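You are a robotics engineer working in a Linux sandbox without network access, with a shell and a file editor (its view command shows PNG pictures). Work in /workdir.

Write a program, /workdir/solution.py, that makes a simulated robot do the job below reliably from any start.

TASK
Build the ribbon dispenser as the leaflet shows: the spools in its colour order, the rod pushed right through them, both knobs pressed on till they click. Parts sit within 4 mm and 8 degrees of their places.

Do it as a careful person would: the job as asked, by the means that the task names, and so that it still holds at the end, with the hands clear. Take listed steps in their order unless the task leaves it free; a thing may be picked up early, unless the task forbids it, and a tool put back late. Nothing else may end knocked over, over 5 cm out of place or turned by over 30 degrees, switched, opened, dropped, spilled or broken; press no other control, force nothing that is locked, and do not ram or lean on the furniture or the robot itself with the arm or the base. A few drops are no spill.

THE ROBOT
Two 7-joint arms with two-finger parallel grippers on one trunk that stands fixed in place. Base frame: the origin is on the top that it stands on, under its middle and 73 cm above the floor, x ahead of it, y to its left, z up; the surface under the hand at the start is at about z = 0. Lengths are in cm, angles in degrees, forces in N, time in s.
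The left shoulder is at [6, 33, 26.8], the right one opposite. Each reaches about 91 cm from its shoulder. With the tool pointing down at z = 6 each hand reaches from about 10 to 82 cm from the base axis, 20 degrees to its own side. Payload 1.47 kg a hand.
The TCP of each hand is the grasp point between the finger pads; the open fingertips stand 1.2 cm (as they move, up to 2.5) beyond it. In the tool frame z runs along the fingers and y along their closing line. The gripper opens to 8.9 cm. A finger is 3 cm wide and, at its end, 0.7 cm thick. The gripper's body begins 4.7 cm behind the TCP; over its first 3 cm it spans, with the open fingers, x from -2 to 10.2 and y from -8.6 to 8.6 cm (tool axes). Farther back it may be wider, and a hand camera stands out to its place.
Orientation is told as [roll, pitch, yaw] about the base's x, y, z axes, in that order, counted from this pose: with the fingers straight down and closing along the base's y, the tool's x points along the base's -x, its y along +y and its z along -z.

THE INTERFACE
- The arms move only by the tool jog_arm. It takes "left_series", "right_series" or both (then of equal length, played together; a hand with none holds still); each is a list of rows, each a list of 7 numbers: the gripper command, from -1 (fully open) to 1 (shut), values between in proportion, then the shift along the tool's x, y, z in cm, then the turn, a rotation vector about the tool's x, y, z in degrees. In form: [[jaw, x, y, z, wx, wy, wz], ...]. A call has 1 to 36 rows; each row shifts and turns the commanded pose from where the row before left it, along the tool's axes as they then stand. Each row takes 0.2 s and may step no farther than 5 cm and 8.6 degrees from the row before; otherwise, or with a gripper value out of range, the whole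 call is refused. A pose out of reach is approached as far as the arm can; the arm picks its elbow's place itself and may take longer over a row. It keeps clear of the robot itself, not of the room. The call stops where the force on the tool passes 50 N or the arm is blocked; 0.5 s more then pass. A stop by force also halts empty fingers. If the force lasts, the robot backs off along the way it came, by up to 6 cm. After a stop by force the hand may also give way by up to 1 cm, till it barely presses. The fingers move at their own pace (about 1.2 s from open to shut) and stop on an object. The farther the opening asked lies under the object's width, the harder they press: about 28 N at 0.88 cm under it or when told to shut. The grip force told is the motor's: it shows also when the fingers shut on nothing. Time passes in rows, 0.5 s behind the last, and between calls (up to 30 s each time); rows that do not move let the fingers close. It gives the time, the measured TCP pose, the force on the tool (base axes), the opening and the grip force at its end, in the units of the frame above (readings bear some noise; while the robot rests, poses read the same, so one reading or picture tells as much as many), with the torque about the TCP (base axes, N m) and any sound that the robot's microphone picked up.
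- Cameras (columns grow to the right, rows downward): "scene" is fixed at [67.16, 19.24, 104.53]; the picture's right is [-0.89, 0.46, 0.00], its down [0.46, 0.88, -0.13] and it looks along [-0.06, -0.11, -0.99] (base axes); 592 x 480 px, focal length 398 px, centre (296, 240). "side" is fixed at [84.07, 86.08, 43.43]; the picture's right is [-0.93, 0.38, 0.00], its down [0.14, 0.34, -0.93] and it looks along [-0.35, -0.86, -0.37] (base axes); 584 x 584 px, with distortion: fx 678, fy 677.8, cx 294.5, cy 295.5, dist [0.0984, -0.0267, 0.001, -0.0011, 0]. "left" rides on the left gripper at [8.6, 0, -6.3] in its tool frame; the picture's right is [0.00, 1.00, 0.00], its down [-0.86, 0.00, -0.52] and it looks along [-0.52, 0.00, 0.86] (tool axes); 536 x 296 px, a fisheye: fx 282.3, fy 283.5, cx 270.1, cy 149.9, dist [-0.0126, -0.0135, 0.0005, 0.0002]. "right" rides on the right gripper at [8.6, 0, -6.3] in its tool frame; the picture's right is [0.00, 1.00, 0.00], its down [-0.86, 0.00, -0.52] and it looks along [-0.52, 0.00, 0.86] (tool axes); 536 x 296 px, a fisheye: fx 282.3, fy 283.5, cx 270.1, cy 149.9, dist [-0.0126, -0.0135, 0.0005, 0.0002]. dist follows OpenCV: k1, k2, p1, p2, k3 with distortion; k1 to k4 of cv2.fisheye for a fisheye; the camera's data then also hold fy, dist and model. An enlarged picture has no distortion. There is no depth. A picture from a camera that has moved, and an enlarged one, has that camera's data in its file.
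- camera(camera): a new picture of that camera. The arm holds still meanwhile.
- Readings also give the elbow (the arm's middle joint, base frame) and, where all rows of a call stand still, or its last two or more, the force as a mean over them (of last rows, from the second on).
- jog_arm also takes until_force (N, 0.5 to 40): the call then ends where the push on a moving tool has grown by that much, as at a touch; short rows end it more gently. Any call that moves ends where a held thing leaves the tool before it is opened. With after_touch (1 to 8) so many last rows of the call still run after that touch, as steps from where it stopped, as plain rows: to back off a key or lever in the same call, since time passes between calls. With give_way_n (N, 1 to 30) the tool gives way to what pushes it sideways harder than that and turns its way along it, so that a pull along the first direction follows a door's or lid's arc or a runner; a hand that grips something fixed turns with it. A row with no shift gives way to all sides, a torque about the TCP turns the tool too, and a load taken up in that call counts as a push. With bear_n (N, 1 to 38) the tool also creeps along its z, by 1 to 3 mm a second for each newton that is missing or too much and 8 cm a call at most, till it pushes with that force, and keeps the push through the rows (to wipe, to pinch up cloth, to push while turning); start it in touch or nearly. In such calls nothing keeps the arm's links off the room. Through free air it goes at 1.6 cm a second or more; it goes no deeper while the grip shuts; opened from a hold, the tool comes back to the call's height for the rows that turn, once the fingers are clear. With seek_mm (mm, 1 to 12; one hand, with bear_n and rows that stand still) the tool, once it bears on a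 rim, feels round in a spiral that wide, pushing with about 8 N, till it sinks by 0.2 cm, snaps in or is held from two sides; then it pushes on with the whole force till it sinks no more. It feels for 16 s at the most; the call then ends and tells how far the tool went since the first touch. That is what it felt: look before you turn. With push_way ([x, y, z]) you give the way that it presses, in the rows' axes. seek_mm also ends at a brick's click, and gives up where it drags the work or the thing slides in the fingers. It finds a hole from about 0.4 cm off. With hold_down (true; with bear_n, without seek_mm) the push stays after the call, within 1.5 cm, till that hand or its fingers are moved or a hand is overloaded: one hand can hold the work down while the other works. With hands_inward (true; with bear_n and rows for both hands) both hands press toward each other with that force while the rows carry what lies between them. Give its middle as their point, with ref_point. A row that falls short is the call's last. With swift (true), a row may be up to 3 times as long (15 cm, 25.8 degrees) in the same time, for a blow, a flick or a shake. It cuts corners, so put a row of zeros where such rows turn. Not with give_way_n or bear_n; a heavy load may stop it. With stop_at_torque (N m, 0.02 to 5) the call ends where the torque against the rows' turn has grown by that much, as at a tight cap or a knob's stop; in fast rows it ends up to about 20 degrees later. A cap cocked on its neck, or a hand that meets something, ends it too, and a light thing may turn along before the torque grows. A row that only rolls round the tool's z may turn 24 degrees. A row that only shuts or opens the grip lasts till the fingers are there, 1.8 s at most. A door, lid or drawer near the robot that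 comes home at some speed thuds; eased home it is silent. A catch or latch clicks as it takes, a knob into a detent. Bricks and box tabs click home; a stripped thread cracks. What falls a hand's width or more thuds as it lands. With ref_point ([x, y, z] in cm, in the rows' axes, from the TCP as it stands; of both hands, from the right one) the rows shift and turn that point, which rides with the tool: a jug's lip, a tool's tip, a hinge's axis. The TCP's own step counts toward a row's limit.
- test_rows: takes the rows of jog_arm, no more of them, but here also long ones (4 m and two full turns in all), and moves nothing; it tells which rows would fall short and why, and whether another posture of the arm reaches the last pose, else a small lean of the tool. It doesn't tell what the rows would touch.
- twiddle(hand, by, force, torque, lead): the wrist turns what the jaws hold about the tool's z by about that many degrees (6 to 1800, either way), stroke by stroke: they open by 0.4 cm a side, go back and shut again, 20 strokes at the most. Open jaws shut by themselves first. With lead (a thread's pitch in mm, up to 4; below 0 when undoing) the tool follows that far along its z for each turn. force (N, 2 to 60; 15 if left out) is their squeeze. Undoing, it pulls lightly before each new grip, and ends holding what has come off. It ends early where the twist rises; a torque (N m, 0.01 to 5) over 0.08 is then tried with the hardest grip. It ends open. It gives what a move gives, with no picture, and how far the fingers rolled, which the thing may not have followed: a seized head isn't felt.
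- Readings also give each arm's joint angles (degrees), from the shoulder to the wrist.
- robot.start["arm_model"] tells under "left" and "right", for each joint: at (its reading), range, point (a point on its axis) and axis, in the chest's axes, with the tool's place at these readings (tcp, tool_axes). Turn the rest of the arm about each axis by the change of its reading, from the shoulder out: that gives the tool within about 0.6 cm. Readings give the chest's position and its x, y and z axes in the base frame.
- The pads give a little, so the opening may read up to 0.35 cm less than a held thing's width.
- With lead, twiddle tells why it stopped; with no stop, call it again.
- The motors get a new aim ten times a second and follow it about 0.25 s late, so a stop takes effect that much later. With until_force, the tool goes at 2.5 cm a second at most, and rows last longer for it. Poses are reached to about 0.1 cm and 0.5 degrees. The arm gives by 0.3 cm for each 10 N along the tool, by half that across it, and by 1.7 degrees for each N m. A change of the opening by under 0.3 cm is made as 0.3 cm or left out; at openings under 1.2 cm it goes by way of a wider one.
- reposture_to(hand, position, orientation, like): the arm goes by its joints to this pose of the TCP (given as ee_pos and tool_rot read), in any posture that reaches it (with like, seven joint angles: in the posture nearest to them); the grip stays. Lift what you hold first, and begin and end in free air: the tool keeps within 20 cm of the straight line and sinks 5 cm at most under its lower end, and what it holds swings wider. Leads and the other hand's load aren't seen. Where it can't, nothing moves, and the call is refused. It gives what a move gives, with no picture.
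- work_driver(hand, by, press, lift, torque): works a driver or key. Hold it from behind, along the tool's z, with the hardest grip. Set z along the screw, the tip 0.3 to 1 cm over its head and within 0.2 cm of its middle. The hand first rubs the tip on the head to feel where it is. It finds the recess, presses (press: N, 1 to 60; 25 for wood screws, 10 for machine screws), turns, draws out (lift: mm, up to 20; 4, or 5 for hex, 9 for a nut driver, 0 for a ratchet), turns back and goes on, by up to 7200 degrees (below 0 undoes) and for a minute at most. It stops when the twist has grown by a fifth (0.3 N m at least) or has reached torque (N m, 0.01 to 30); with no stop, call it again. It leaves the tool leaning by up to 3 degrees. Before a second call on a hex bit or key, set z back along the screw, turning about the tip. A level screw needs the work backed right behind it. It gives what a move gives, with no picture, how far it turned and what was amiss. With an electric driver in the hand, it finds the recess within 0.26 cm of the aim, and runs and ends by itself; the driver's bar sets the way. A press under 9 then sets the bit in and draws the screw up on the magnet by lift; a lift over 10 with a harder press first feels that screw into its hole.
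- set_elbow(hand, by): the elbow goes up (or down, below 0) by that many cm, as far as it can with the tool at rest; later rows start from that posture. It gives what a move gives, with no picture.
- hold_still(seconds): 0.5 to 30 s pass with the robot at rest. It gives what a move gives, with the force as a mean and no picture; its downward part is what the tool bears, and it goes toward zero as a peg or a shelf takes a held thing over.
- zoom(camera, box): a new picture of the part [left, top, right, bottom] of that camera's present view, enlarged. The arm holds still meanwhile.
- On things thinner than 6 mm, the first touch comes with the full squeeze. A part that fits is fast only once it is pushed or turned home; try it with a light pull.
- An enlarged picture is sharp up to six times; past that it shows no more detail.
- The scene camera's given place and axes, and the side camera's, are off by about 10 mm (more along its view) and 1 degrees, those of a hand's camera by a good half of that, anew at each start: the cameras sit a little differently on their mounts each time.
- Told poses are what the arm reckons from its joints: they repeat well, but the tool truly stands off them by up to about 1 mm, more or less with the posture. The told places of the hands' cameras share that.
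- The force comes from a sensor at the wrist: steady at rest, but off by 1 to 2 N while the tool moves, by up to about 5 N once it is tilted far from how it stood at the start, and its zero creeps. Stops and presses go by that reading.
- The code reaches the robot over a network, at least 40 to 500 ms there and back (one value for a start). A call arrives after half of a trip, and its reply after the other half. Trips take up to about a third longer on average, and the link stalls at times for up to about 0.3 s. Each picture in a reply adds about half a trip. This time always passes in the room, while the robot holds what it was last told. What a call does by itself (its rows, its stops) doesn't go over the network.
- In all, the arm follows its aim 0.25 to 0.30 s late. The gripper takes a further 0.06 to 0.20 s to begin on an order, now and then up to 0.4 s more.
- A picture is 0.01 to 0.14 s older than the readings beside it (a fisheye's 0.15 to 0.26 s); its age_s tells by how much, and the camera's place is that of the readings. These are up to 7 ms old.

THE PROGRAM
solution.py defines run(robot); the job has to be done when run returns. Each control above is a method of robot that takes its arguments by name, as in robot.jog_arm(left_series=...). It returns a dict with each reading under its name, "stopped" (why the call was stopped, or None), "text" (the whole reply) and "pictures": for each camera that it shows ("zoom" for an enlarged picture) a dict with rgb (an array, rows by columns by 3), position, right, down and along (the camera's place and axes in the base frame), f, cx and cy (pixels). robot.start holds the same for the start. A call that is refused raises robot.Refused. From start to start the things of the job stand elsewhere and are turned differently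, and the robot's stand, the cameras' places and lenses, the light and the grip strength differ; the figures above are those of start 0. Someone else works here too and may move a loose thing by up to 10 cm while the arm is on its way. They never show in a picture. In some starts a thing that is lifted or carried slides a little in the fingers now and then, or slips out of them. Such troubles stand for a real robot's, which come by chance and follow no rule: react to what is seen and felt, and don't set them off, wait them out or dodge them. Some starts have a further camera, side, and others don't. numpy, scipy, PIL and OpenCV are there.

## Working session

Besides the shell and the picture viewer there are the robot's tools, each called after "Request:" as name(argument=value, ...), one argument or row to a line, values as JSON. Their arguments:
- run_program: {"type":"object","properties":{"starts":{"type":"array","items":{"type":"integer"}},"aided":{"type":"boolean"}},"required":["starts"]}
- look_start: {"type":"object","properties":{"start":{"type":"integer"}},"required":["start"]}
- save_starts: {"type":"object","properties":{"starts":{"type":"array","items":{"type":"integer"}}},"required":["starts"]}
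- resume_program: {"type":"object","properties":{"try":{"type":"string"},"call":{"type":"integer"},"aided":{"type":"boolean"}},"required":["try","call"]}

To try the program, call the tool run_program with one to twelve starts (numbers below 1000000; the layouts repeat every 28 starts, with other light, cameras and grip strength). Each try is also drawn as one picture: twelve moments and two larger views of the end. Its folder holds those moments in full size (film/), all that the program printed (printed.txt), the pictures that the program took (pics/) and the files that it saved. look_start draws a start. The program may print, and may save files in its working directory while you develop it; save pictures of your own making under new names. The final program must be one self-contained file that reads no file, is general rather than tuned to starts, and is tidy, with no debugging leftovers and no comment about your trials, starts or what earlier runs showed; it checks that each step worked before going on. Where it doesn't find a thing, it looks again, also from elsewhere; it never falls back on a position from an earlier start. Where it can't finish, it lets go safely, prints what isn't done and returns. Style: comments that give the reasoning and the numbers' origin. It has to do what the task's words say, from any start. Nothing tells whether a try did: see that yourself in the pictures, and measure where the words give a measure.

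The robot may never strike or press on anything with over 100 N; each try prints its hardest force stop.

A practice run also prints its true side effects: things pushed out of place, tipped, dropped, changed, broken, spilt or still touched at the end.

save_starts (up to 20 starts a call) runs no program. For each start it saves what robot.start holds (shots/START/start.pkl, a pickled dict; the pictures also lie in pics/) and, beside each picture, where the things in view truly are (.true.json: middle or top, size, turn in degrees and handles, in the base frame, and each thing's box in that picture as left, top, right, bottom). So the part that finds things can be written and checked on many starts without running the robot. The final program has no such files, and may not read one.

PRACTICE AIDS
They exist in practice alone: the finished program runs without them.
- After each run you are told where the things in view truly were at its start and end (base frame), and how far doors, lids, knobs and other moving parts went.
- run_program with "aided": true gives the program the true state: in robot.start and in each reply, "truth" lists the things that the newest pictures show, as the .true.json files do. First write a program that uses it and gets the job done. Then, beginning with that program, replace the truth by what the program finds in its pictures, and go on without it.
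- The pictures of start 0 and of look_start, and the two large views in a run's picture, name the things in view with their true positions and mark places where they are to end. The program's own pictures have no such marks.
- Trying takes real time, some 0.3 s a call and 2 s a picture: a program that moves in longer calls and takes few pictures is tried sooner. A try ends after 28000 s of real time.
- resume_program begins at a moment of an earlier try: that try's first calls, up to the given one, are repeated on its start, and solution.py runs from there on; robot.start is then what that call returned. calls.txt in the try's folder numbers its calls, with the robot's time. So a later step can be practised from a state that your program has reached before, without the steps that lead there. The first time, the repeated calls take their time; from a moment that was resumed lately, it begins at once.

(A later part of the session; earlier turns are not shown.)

View /workdir/s11206.png

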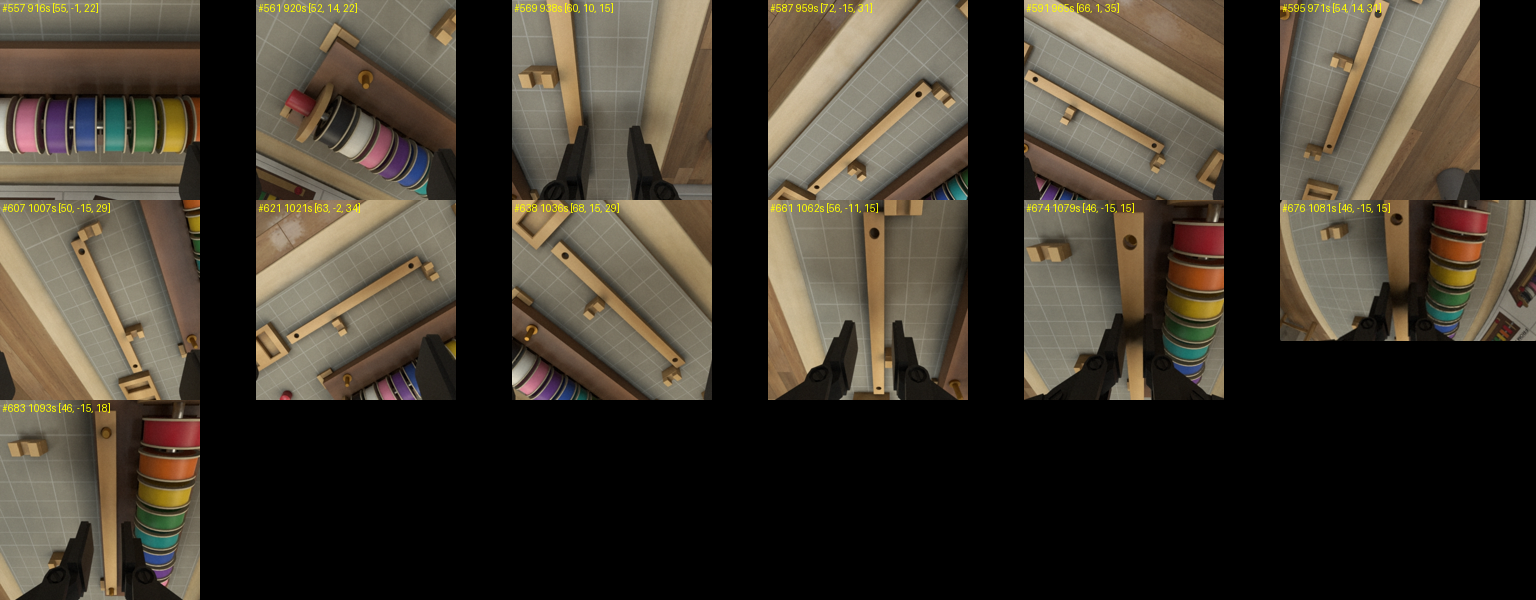

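View /workdir/s11204b.png

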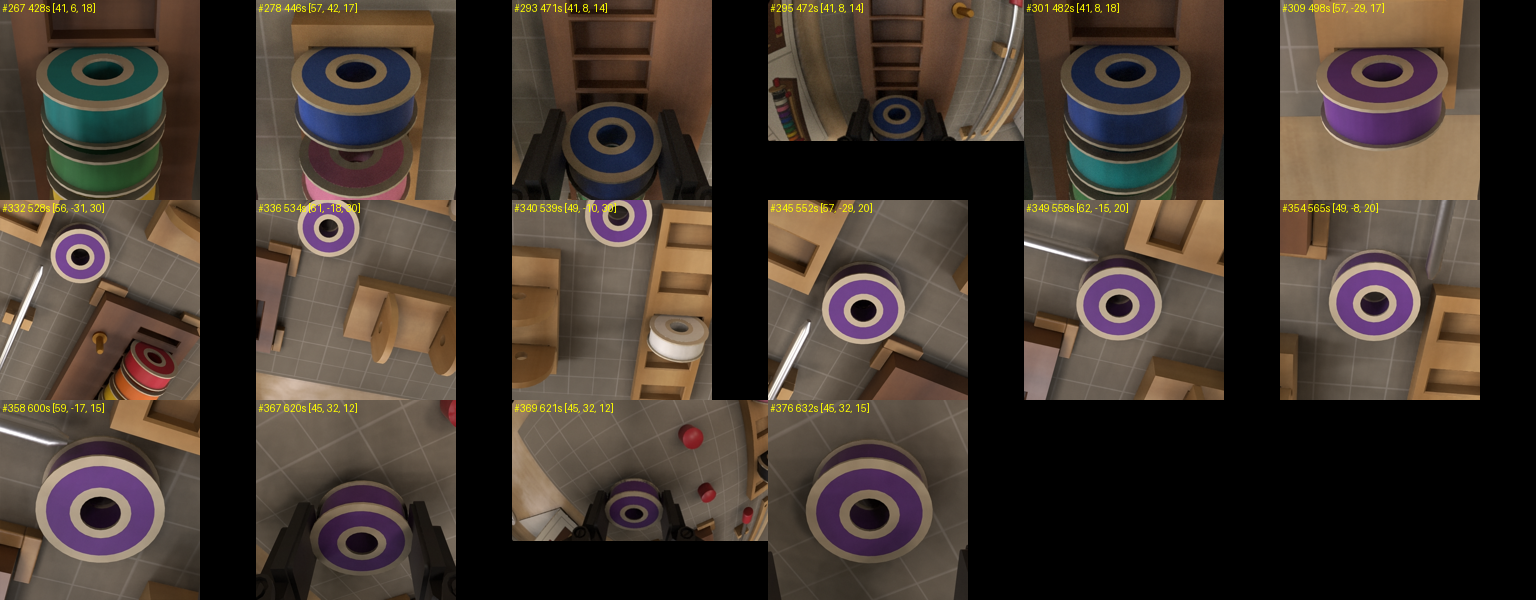

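Request:
run_program(
  starts=[11218,11219,11220,11221,11222,11223,11224,11225],
)

```text
start 11218: the program ran to its end; ended at 1352 s after 920 calls; force stops 0; side effects: none; picture: runs/060_start11218/film.png
truly, at the start (base frame, cm): dispenser end plate middle [44.0, -32.0, 4.7], turned 90.0 degrees; dispenser end plate middle [44.0, -26.0, 4.7], turned 90.0 degrees; red ribbon spool middle [57.3, -24.8, 4.0], turned 90.0 degrees; orange ribbon spool middle [57.3, 25.0, 4.0], turned 90.0 degrees; yellow ribbon spool middle [57.3, -33.2, 4.0], turned 90.0 degrees; green ribbon spool middle [57.3, 16.6, 4.0], turned 90.0 degrees; teal ribbon spool middle [57.3, -20.6, 4.0], turned 90.0 degrees; blue ribbon spool middle [57.3, 33.4, 4.0], turned 90.0 degrees; purple ribbon spool middle [57.3, -37.4, 4.0], turned 90.0 degrees; pink ribbon spool middle [57.3, 29.2, 4.0], turned 90.0 degrees; white ribbon spool middle [57.3, -29.0, 4.0], turned 90.0 degrees; black ribbon spool middle [57.3, 20.8, 4.0], turned 90.0 degrees; dispenser rod middle [53.9, -2.0, 3.1], turned 90.0 degrees; ribbon guide bar middle [60.0, -2.0, 1.6], turned 90.0 degrees; push-on knob middle [48.0, 20.0, 2.0], turned 90.0 degrees; push-on knob middle [48.0, 27.0, 2.0], turned 90.0 degrees
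truly, at the end (base frame, cm): dispenser end plate middle [41.0, 10.7, 4.9], turned 90.0 degrees; dispenser end plate middle [41.1, -14.9, 4.9], turned 90.0 degrees; red ribbon spool middle [41.2, -12.7, 4.8], turned 90.0 degrees; orange ribbon spool middle [41.1, -10.4, 4.8], turned 90.0 degrees; yellow ribbon spool middle [41.0, -8.0, 4.8], turned 90.0 degrees; green ribbon spool middle [41.1, -5.7, 4.8], turned 90.0 degrees; teal ribbon spool middle [41.2, -3.3, 4.8], turned 90.0 degrees; blue ribbon spool middle [41.2, -1.0, 4.8], turned 90.0 degrees; purple ribbon spool middle [41.0, 1.4, 4.8], turned 90.0 degrees; pink ribbon spool middle [40.9, 3.8, 4.8], turned 90.0 degrees; white ribbon spool middle [41.0, 6.1, 4.8], turned 90.0 degrees; black ribbon spool middle [41.1, 8.5, 4.8], turned 90.0 degrees; dispenser rod middle [41.1, -1.7, 4.6], turned 91.0 degrees; ribbon guide bar middle [46.3, -2.1, 4.1], turned 90.0 degrees; push-on knob middle [46.2, 8.4, 5.5], turned 74.0 degrees; push-on knob middle [46.3, -12.6, 5.5], turned -137.0 degrees
first knob: the left arm fell short: stopped in row 13 (left hand): the held thing left the tool; the commanded pose is now the measured one
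first knob: the first knob isn't in its place yet
The dispenser is built.

start 11219: the program ran to its end; ended at 1175 s after 753 calls; force stops 0; side effects: none; picture: runs/060_start11219/film.png
truly, at the start (base frame, cm): dispenser end plate middle [44.0, -32.0, 4.7], turned 90.0 degrees; dispenser end plate middle [44.0, -26.0, 4.7], turned 90.0 degrees; red ribbon spool middle [57.2, -24.8, 4.0], turned 90.0 degrees; orange ribbon spool middle [57.3, 25.0, 4.0], turned 90.0 degrees; yellow ribbon spool middle [57.2, -33.2, 4.0], turned 90.0 degrees; green ribbon spool middle [57.3, 16.6, 4.0], turned 90.0 degrees; teal ribbon spool middle [57.2, -20.6, 4.0], turned 90.0 degrees; blue ribbon spool middle [57.3, 33.4, 4.0], turned 90.0 degrees; purple ribbon spool middle [57.2, -37.4, 4.0], turned 90.0 degrees; pink ribbon spool middle [57.3, 29.2, 4.0], turned 90.0 degrees; white ribbon spool middle [57.2, -29.0, 4.0], turned 90.0 degrees; black ribbon spool middle [57.3, 20.8, 4.0], turned 90.0 degrees; dispenser rod middle [53.9, -2.1, 3.1], turned 90.0 degrees; ribbon guide bar middle [60.0, -2.0, 1.6], turned 90.0 degrees; push-on knob middle [48.0, 20.0, 2.0], turned 90.0 degrees; push-on knob middle [48.0, 27.0, 2.0], turned 90.0 degrees
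truly, at the end (base frame, cm): dispenser end plate middle [41.1, -14.9, 4.9], turned 90.0 degrees; dispenser end plate middle [41.1, 10.8, 4.9], turned 90.0 degrees; red ribbon spool middle [40.9, -12.6, 4.8], turned 90.0 degrees; orange ribbon spool middle [41.0, -10.3, 4.8], turned 90.0 degrees; yellow ribbon spool middle [41.1, -7.9, 4.8], turned 90.0 degrees; green ribbon spool middle [41.0, -5.6, 4.8], turned 90.0 degrees; teal ribbon spool middle [41.1, -3.2, 4.8], turned 90.0 degrees; blue ribbon spool middle [41.0, -0.9, 4.8], turned 90.0 degrees; purple ribbon spool middle [41.1, 1.5, 4.8], turned 90.0 degrees; pink ribbon spool middle [41.1, 3.8, 4.8], turned 90.0 degrees; white ribbon spool middle [41.0, 6.3, 4.8], turned 90.0 degrees; black ribbon spool middle [40.9, 8.6, 4.8], turned 90.0 degrees; dispenser rod middle [41.2, -1.7, 4.6], turned 90.0 degrees; ribbon guide bar middle [46.3, -2.0, 4.1], turned 90.0 degrees; push-on knob middle [46.3, -12.5, 5.5], turned 58.0 degrees; push-on knob middle [46.3, 8.5, 5.5], turned 60.0 degrees
first knob: the first knob isn't where it should be
The dispenser is built.

start 11220: the program ran to its end; ended at 1014 s after 613 calls; force stops 0; side effects: none; picture: runs/060_start11220/film.png
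truly, at the start (base frame, cm): dispenser end plate middle [44.0, -32.0, 4.7], turned 90.0 degrees; dispenser end plate middle [44.0, -26.0, 4.7], turned 90.0 degrees; red ribbon spool middle [57.2, -24.8, 4.0], turned 90.0 degrees; orange ribbon spool middle [57.3, 25.0, 4.0], turned 90.0 degrees; yellow ribbon spool middle [57.2, -33.2, 4.0], turned 90.0 degrees; green ribbon spool middle [57.3, 16.6, 4.0], turned 90.0 degrees; teal ribbon spool middle [57.2, -20.6, 4.0], turned 90.0 degrees; blue ribbon spool middle [57.3, 33.4, 4.0], turned 90.0 degrees; purple ribbon spool middle [57.2, -37.4, 4.0], turned 90.0 degrees; pink ribbon spool middle [57.3, 29.2, 4.0], turned 90.0 degrees; white ribbon spool middle [57.2, -29.0, 4.0], turned 90.0 degrees; black ribbon spool middle [57.3, 20.8, 4.0], turned 90.0 degrees; dispenser rod middle [53.9, -2.1, 3.1], turned 90.0 degrees; ribbon guide bar middle [60.0, -2.0, 1.6], turned 90.0 degrees; push-on knob middle [48.0, 20.0, 2.0], turned 90.0 degrees; push-on knob middle [48.0, 27.0, 2.0], turned 90.0 degrees
truly, at the end (base frame, cm): dispenser end plate middle [41.2, 10.7, 4.9], turned 90.0 degrees; dispenser end plate middle [41.0, -14.9, 4.9], turned 90.0 degrees; red ribbon spool middle [41.0, -12.8, 4.8], turned 90.0 degrees; orange ribbon spool middle [41.1, -10.3, 4.8], turned 90.0 degrees; yellow ribbon spool middle [41.0, -8.0, 4.8], turned 90.0 degrees; green ribbon spool middle [41.0, -5.6, 4.8], turned 90.0 degrees; teal ribbon spool middle [41.0, -3.3, 4.8], turned 90.0 degrees; blue ribbon spool middle [40.9, -0.8, 4.8], turned 90.0 degrees; purple ribbon spool middle [41.1, 1.5, 4.8], turned 90.0 degrees; pink ribbon spool middle [41.1, 3.8, 4.8], turned 90.0 degrees; white ribbon spool middle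 [41.1, 6.2, 4.8], turned 90.0 degrees; black ribbon spool middle [41.0, 8.6, 4.8], turned 90.0 degrees; dispenser rod middle [41.0, -1.7, 4.6], turned 89.0 degrees; ribbon guide bar middle [46.3, -2.1, 4.1], turned 90.0 degrees; push-on knob middle [46.3, -12.6, 5.5], turned 60.0 degrees; push-on knob middle [46.3, 8.4, 5.5], turned 60.0 degrees
The dispenser is built.

start 11221: the program ran to its end; ended at 1002 s after 595 calls; force stops 0; side effects: none; picture: runs/060_start11221/film.png
truly, at the start (base frame, cm): dispenser end plate middle [44.0, -32.0, 4.7], turned 90.0 degrees; dispenser end plate middle [44.0, -26.0, 4.7], turned 90.0 degrees; red ribbon spool middle [57.2, -24.8, 4.0], turned 90.0 degrees; orange ribbon spool middle [57.3, 25.0, 4.0], turned 90.0 degrees; yellow ribbon spool middle [57.2, -33.2, 4.0], turned 90.0 degrees; green ribbon spool middle [57.3, 16.6, 4.0], turned 90.0 degrees; teal ribbon spool middle [57.2, -20.6, 4.0], turned 90.0 degrees; blue ribbon spool middle [57.3, 33.4, 4.0], turned 90.0 degrees; purple ribbon spool middle [57.2, -37.4, 4.0], turned 90.0 degrees; pink ribbon spool middle [57.3, 29.2, 4.0], turned 90.0 degrees; white ribbon spool middle [57.2, -29.0, 4.0], turned 90.0 degrees; black ribbon spool middle [57.3, 20.8, 4.0], turned 90.0 degrees; dispenser rod middle [53.9, -2.1, 3.1], turned 90.0 degrees; ribbon guide bar middle [60.0, -2.0, 1.6], turned 90.0 degrees; push-on knob middle [48.0, 20.0, 2.0], turned 90.0 degrees; push-on knob middle [48.0, 27.0, 2.0], turned 90.0 degrees
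truly, at the end (base frame, cm): dispenser end plate middle [41.0, -14.9, 4.9], turned 90.0 degrees; dispenser end plate middle [41.1, 10.8, 4.9], turned 90.0 degrees; red ribbon spool middle [40.8, -12.7, 4.8], turned 90.0 degrees; orange ribbon spool middle [41.1, -10.3, 4.8], turned 90.0 degrees; yellow ribbon spool middle [41.0, -8.0, 4.8], turned 90.0 degrees; green ribbon spool middle [41.1, -5.6, 4.8], turned 90.0 degrees; teal ribbon spool middle [41.1, -3.2, 4.8], turned 90.0 degrees; blue ribbon spool middle [41.0, -0.8, 4.8], turned 90.0 degrees; purple ribbon spool middle [40.9, 1.4, 4.8], turned 90.0 degrees; pink ribbon spool middle [40.9, 3.9, 4.8], turned 90.0 degrees; white ribbon spool middle [41.2, 6.2, 4.8], turned 90.0 degrees; black ribbon spool middle [41.0, 8.6, 4.8], turned 90.0 degrees; dispenser rod middle [40.9, -1.7, 4.6], turned 90.0 degrees; ribbon guide bar middle [46.3, -2.1, 4.1], turned 90.0 degrees; push-on knob middle [46.3, 8.5, 5.5], turned 79.0 degrees; push-on knob middle [46.2, -12.5, 5.5], turned 45.0 degrees
The dispenser is built.

start 11222: the program ran to its end; ended at 1068 s after 566 calls; force stops 0; side effects: none; picture: runs/060_start11222/film.png
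truly, at the start (base frame, cm): dispenser end plate middle [44.0, -22.0, 4.7], turned 90.0 degrees; dispenser end plate middle [44.0, -16.0, 4.7], turned 90.0 degrees; red ribbon spool middle [57.2, -14.8, 4.0], turned 90.0 degrees; orange ribbon spool middle [57.3, 35.0, 4.0], turned 90.0 degrees; yellow ribbon spool middle [57.2, -23.2, 4.0], turned 90.0 degrees; green ribbon spool middle [57.3, 26.6, 4.0], turned 90.0 degrees; teal ribbon spool middle [57.3, -10.6, 4.0], turned 90.0 degrees; blue ribbon spool middle [57.3, 43.4, 4.0], turned 90.0 degrees; purple ribbon spool middle [57.2, -27.4, 4.0], turned 90.0 degrees; pink ribbon spool middle [57.3, 39.2, 4.0], turned 90.0 degrees; white ribbon spool middle [57.2, -19.0, 4.0], turned 90.0 degrees; black ribbon spool middle [57.3, 30.8, 4.0], turned 90.0 degrees; dispenser rod middle [53.9, 7.9, 3.1], turned 90.0 degrees; ribbon guide bar middle [60.0, 8.0, 1.6], turned 90.0 degrees; push-on knob middle [48.0, 30.0, 2.0], turned 90.0 degrees; push-on knob middle [48.0, 37.0, 2.0], turned 90.0 degrees
truly, at the end (base frame, cm): dispenser end plate middle [41.0, -4.9, 4.9], turned 90.0 degrees; dispenser end plate middle [41.0, 20.7, 4.9], turned 90.0 degrees; red ribbon spool middle [41.0, -2.7, 4.8], turned 90.0 degrees; orange ribbon spool middle [41.0, -0.4, 4.8], turned 90.0 degrees; yellow ribbon spool middle [41.0, 2.0, 4.8], turned 90.0 degrees; green ribbon spool middle [40.9, 4.4, 4.8], turned 90.0 degrees; teal ribbon spool middle [40.9, 6.8, 4.8], turned 90.0 degrees; blue ribbon spool middle [41.1, 9.2, 4.8], turned 90.0 degrees; purple ribbon spool middle [40.9, 11.5, 4.8], turned 90.0 degrees; pink ribbon spool middle [41.1, 13.8, 4.8], turned 90.0 degrees; white ribbon spool middle [40.8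, 16.2, 4.8], turned 90.0 degrees; black ribbon spool middle [41.1, 18.5, 4.8], turned 90.0 degrees; dispenser rod middle [41.0, 8.3, 4.6], turned 90.0 degrees; ribbon guide bar middle [46.3, 7.9, 4.1], turned 90.0 degrees; push-on knob middle [46.2, 18.5, 5.5], turned 75.0 degrees; push-on knob middle [46.2, -2.5, 5.5], turned 46.0 degrees
The dispenser is built.

start 11223: the program ran to its end; ended at 1172 s after 762 calls; force stops 0; side effects: none; picture: runs/060_start11223/film.png
truly, at the start (base frame, cm): dispenser end plate middle [44.0, -32.0, 4.7], turned 90.0 degrees; dispenser end plate middle [44.0, -26.0, 4.7], turned 90.0 degrees; red ribbon spool middle [57.2, -24.8, 4.0], turned 90.0 degrees; orange ribbon spool middle [57.3, 25.0, 4.0], turned 90.0 degrees; yellow ribbon spool middle [57.2, -33.2, 4.0], turned 90.0 degrees; green ribbon spool middle [57.3, 16.6, 4.0], turned 90.0 degrees; teal ribbon spool middle [57.2, -20.6, 4.0], turned 90.0 degrees; blue ribbon spool middle [57.3, 33.4, 4.0], turned 90.0 degrees; purple ribbon spool middle [57.2, -37.4, 4.0], turned 90.0 degrees; pink ribbon spool middle [57.3, 29.2, 4.0], turned 90.0 degrees; white ribbon spool middle [57.2, -29.0, 4.0], turned 90.0 degrees; black ribbon spool middle [57.3, 20.8, 4.0], turned 90.0 degrees; dispenser rod middle [53.9, -2.1, 3.1], turned 90.0 degrees; ribbon guide bar middle [60.0, -2.0, 1.6], turned 90.0 degrees; push-on knob middle [48.0, 20.0, 2.0], turned 90.0 degrees; push-on knob middle [48.0, 27.0, 2.0], turned 90.0 degrees
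truly, at the end (base frame, cm): dispenser end plate middle [41.0, -14.9, 4.9], turned 90.0 degrees; dispenser end plate middle [41.1, 10.7, 4.9], turned 90.0 degrees; red ribbon spool middle [40.9, -12.7, 4.8], turned 90.0 degrees; orange ribbon spool middle [41.1, -10.4, 4.8], turned 90.0 degrees; yellow ribbon spool middle [41.0, -8.0, 4.8], turned 90.0 degrees; green ribbon spool middle [41.1, -5.7, 4.8], turned 90.0 degrees; teal ribbon spool middle [41.0, -3.3, 4.8], turned 90.0 degrees; blue ribbon spool middle [41.1, -0.9, 4.8], turned 90.0 degrees; purple ribbon spool middle [40.9, 1.4, 4.8], turned 91.0 degrees; pink ribbon spool middle [40.9, 3.8, 4.8], turned 90.0 degrees; white ribbon spool middle [41.1, 6.2, 4.8], turned 90.0 degrees; black ribbon spool middle [40.9, 8.5, 4.8], turned 90.0 degrees; dispenser rod middle [41.1, -1.8, 4.6], turned 90.0 degrees; ribbon guide bar middle [46.2, -2.1, 4.1], turned 90.0 degrees; push-on knob middle [46.2, -12.6, 5.5], turned 60.0 degrees; push-on knob middle [46.2, 8.4, 5.5], turned 60.0 degrees
guide bar: the guide bar isn't where it should be
The dispenser is built.

start 11224: the program ran to its end; ended at 1270 s after 691 calls; force stops 0; side effects: none; picture: runs/060_start11224/film.png
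truly, at the start (base frame, cm): dispenser end plate middle [44.0, -32.0, 4.7], turned 90.0 degrees; dispenser end plate middle [44.0, -26.0, 4.7], turned 90.0 degrees; red ribbon spool middle [57.2, -24.8, 4.0], turned 90.0 degrees; orange ribbon spool middle [57.3, 25.0, 4.0], turned 90.0 degrees; yellow ribbon spool middle [57.2, -33.2, 4.0], turned 90.0 degrees; green ribbon spool middle [57.3, 16.6, 4.0], turned 90.0 degrees; teal ribbon spool middle [57.2, -20.6, 4.0], turned 90.0 degrees; blue ribbon spool middle [57.3, 33.4, 4.0], turned 90.0 degrees; purple ribbon spool middle [57.2, -37.4, 4.0], turned 90.0 degrees; pink ribbon spool middle [57.3, 29.2, 4.0], turned 90.0 degrees; white ribbon spool middle [57.2, -29.0, 4.0], turned 90.0 degrees; black ribbon spool middle [57.3, 20.8, 4.0], turned 90.0 degrees; dispenser rod middle [53.9, -2.1, 3.1], turned 90.0 degrees; ribbon guide bar middle [60.0, -2.0, 1.6], turned 90.0 degrees; push-on knob middle [48.0, 20.0, 2.0], turned 90.0 degrees; push-on knob middle [48.0, 27.0, 2.0], turned 90.0 degrees
truly, at the end (base frame, cm): dispenser end plate middle [41.1, 10.8, 4.9], turned 90.0 degrees; dispenser end plate middle [41.1, -14.9, 4.9], turned 90.0 degrees; red ribbon spool middle [41.0, -12.7, 4.8], turned 90.0 degrees; orange ribbon spool middle [41.0, -10.3, 4.8], turned 90.0 degrees; yellow ribbon spool middle [41.1, -8.0, 4.8], turned 90.0 degrees; green ribbon spool middle [41.0, -5.6, 4.8], turned 90.0 degrees; teal ribbon spool middle [41.1, -3.2, 4.8], turned 90.0 degrees; blue ribbon spool middle [41.0, -0.9, 4.8], turned 90.0 degrees; purple ribbon spool middle [41.0, 1.5, 4.8], turned 90.0 degrees; pink ribbon spool middle [41.2, 3.8, 4.8], turned 90.0 degrees; white ribbon spool middle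 [41.1, 6.2, 4.8], turned 90.0 degrees; black ribbon spool middle [41.2, 8.6, 4.8], turned 90.0 degrees; dispenser rod middle [41.1, -1.7, 4.6], turned 90.0 degrees; ribbon guide bar middle [46.3, -2.0, 4.1], turned 90.0 degrees; push-on knob middle [46.3, -12.5, 5.5], turned 60.0 degrees; push-on knob middle [46.3, 8.5, 5.5], turned 60.0 degrees
The dispenser is built.

start 11225: the program ran to its end; ended at 1390 s after 709 calls; force stops 0; side effects: none; picture: runs/060_start11225/film.png
truly, at the start (base frame, cm): dispenser end plate middle [44.0, -32.0, 4.7], turned 90.0 degrees; dispenser end plate middle [44.0, -26.0, 4.7], turned 90.0 degrees; red ribbon spool middle [57.3, -24.8, 4.0], turned 90.0 degrees; orange ribbon spool middle [57.3, 25.0, 4.0], turned 90.0 degrees; yellow ribbon spool middle [57.3, -33.2, 4.0], turned 90.0 degrees; green ribbon spool middle [57.3, 16.6, 4.0], turned 90.0 degrees; teal ribbon spool middle [57.3, -20.6, 4.0], turned 90.0 degrees; blue ribbon spool middle [57.3, 33.4, 4.0], turned 90.0 degrees; purple ribbon spool middle [57.3, -37.4, 4.0], turned 90.0 degrees; pink ribbon spool middle [57.3, 29.2, 4.0], turned 90.0 degrees; white ribbon spool middle [57.3, -29.0, 4.0], turned 90.0 degrees; black ribbon spool middle [57.3, 20.8, 4.0], turned 90.0 degrees; dispenser rod middle [53.9, -2.0, 3.1], turned 90.0 degrees; ribbon guide bar middle [60.0, -2.0, 1.6], turned 90.0 degrees; push-on knob middle [48.0, 20.0, 2.0], turned 90.0 degrees; push-on knob middle [48.0, 27.0, 2.0], turned 90.0 degrees
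truly, at the end (base frame, cm): dispenser end plate middle [41.0, -14.9, 4.9], turned 90.0 degrees; dispenser end plate middle [41.1, 10.7, 4.9], turned 90.0 degrees; red ribbon spool middle [41.1, -12.8, 4.8], turned 90.0 degrees; orange ribbon spool middle [41.0, -10.3, 4.8], turned 90.0 degrees; yellow ribbon spool middle [41.1, -8.0, 4.8], turned 90.0 degrees; green ribbon spool middle [41.0, -5.6, 4.8], turned 90.0 degrees; teal ribbon spool middle [41.2, -3.3, 4.8], turned 90.0 degrees; blue ribbon spool middle [40.9, -0.9, 4.8], turned 90.0 degrees; purple ribbon spool middle [41.0, 1.4, 4.8], turned 90.0 degrees; pink ribbon spool middle [41.1, 3.9, 4.8], turned 90.0 degrees; white ribbon spool middle [40.9, 6.2, 4.8], turned 90.0 degrees; black ribbon spool middle [41.1, 8.5, 4.8], turned 90.0 degrees; dispenser rod middle [41.0, -1.8, 4.6], turned 90.0 degrees; ribbon guide bar middle [46.2, -2.1, 4.1], turned 90.0 degrees; push-on knob middle [46.3, 8.4, 5.5], turned 75.0 degrees; push-on knob middle [46.2, -12.6, 5.5], turned 45.0 degrees
The dispenser is built.
```

```bash
cd /workdir; cmp solution.py final_v3.py && echo same; python3 - <<'E'
from PIL import Image, ImageDraw
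import glob
ds=sorted(glob.glob('runs/060_start*'))
W=Image.new('RGB',(4*493,2*400))
for i,d in enumerate(ds):
    im=Image.open(sorted(glob.glob(d+'/film/11_*.png'))[0]).convert('RGB').crop((73,0,566,400))
    ImageDraw.Draw(im).text((5,5),d[-5:],fill=(255,255,0))
    W.paste(im,((i%4)*493,(i//4)*400))
W.save('ends060.png')
E
for d in runs/058_* runs/059_* runs/060_*; do n=$(grep -vc "The dispenser is built" $d/printed.txt); [ $n -gt 0 ] && { echo $d; grep -v "is built" $d/printed.txt; }; done; grep -n -i -E "start [0-9]|trial|earlier run|debug|open\(|pickle|truth" solution.py | head
```

```text
same
runs/058_start11217
guide bar: the guide bar isn't where it should be
runs/059_start11204
purple spool: the right arm fell short: stopped in row 17 (right hand): the held thing left the tool; the commanded pose is now the measured one
purple spool: the purple spool isn't in its place yet
guide bar: the fingers met something on the way to the guide bar
runs/059_start11206
guide bar: the guide bar isn't where it should be
runs/060_start11218
first knob: the left arm fell short: stopped in row 13 (left hand): the held thing left the tool; the commanded pose is now the measured one
first knob: the first knob isn't in its place yet
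runs/060_start11219
first knob: the first knob isn't where it should be
runs/060_start11223
guide bar: the guide bar isn't where it should be
```

View /workdir/ends060.png

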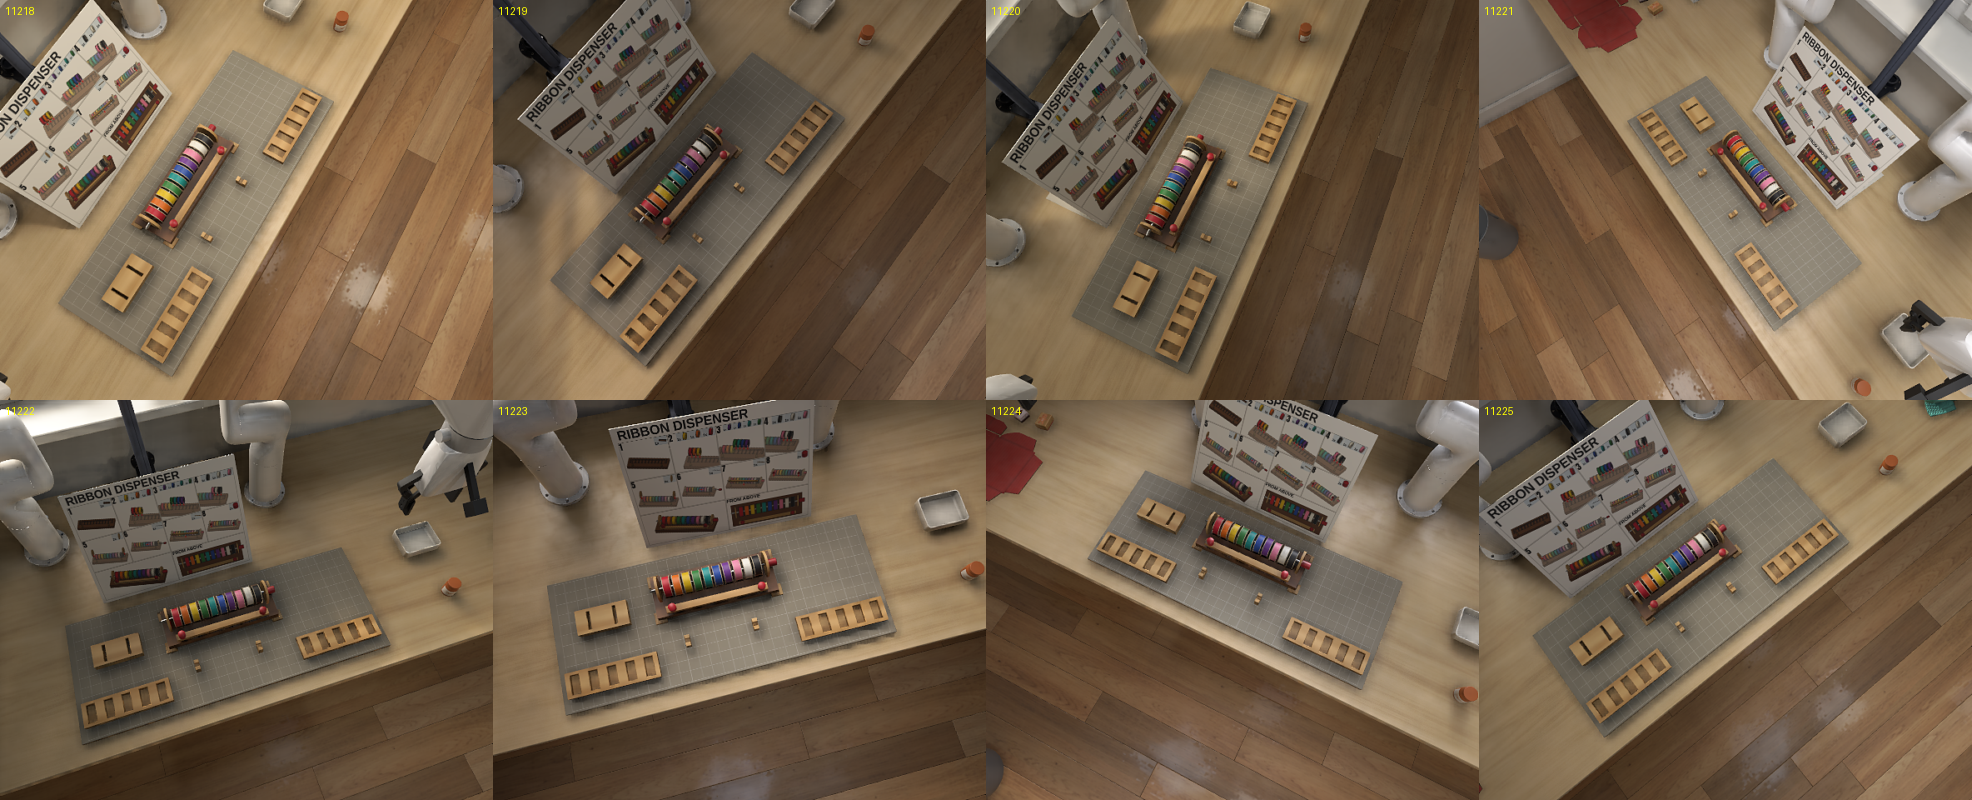

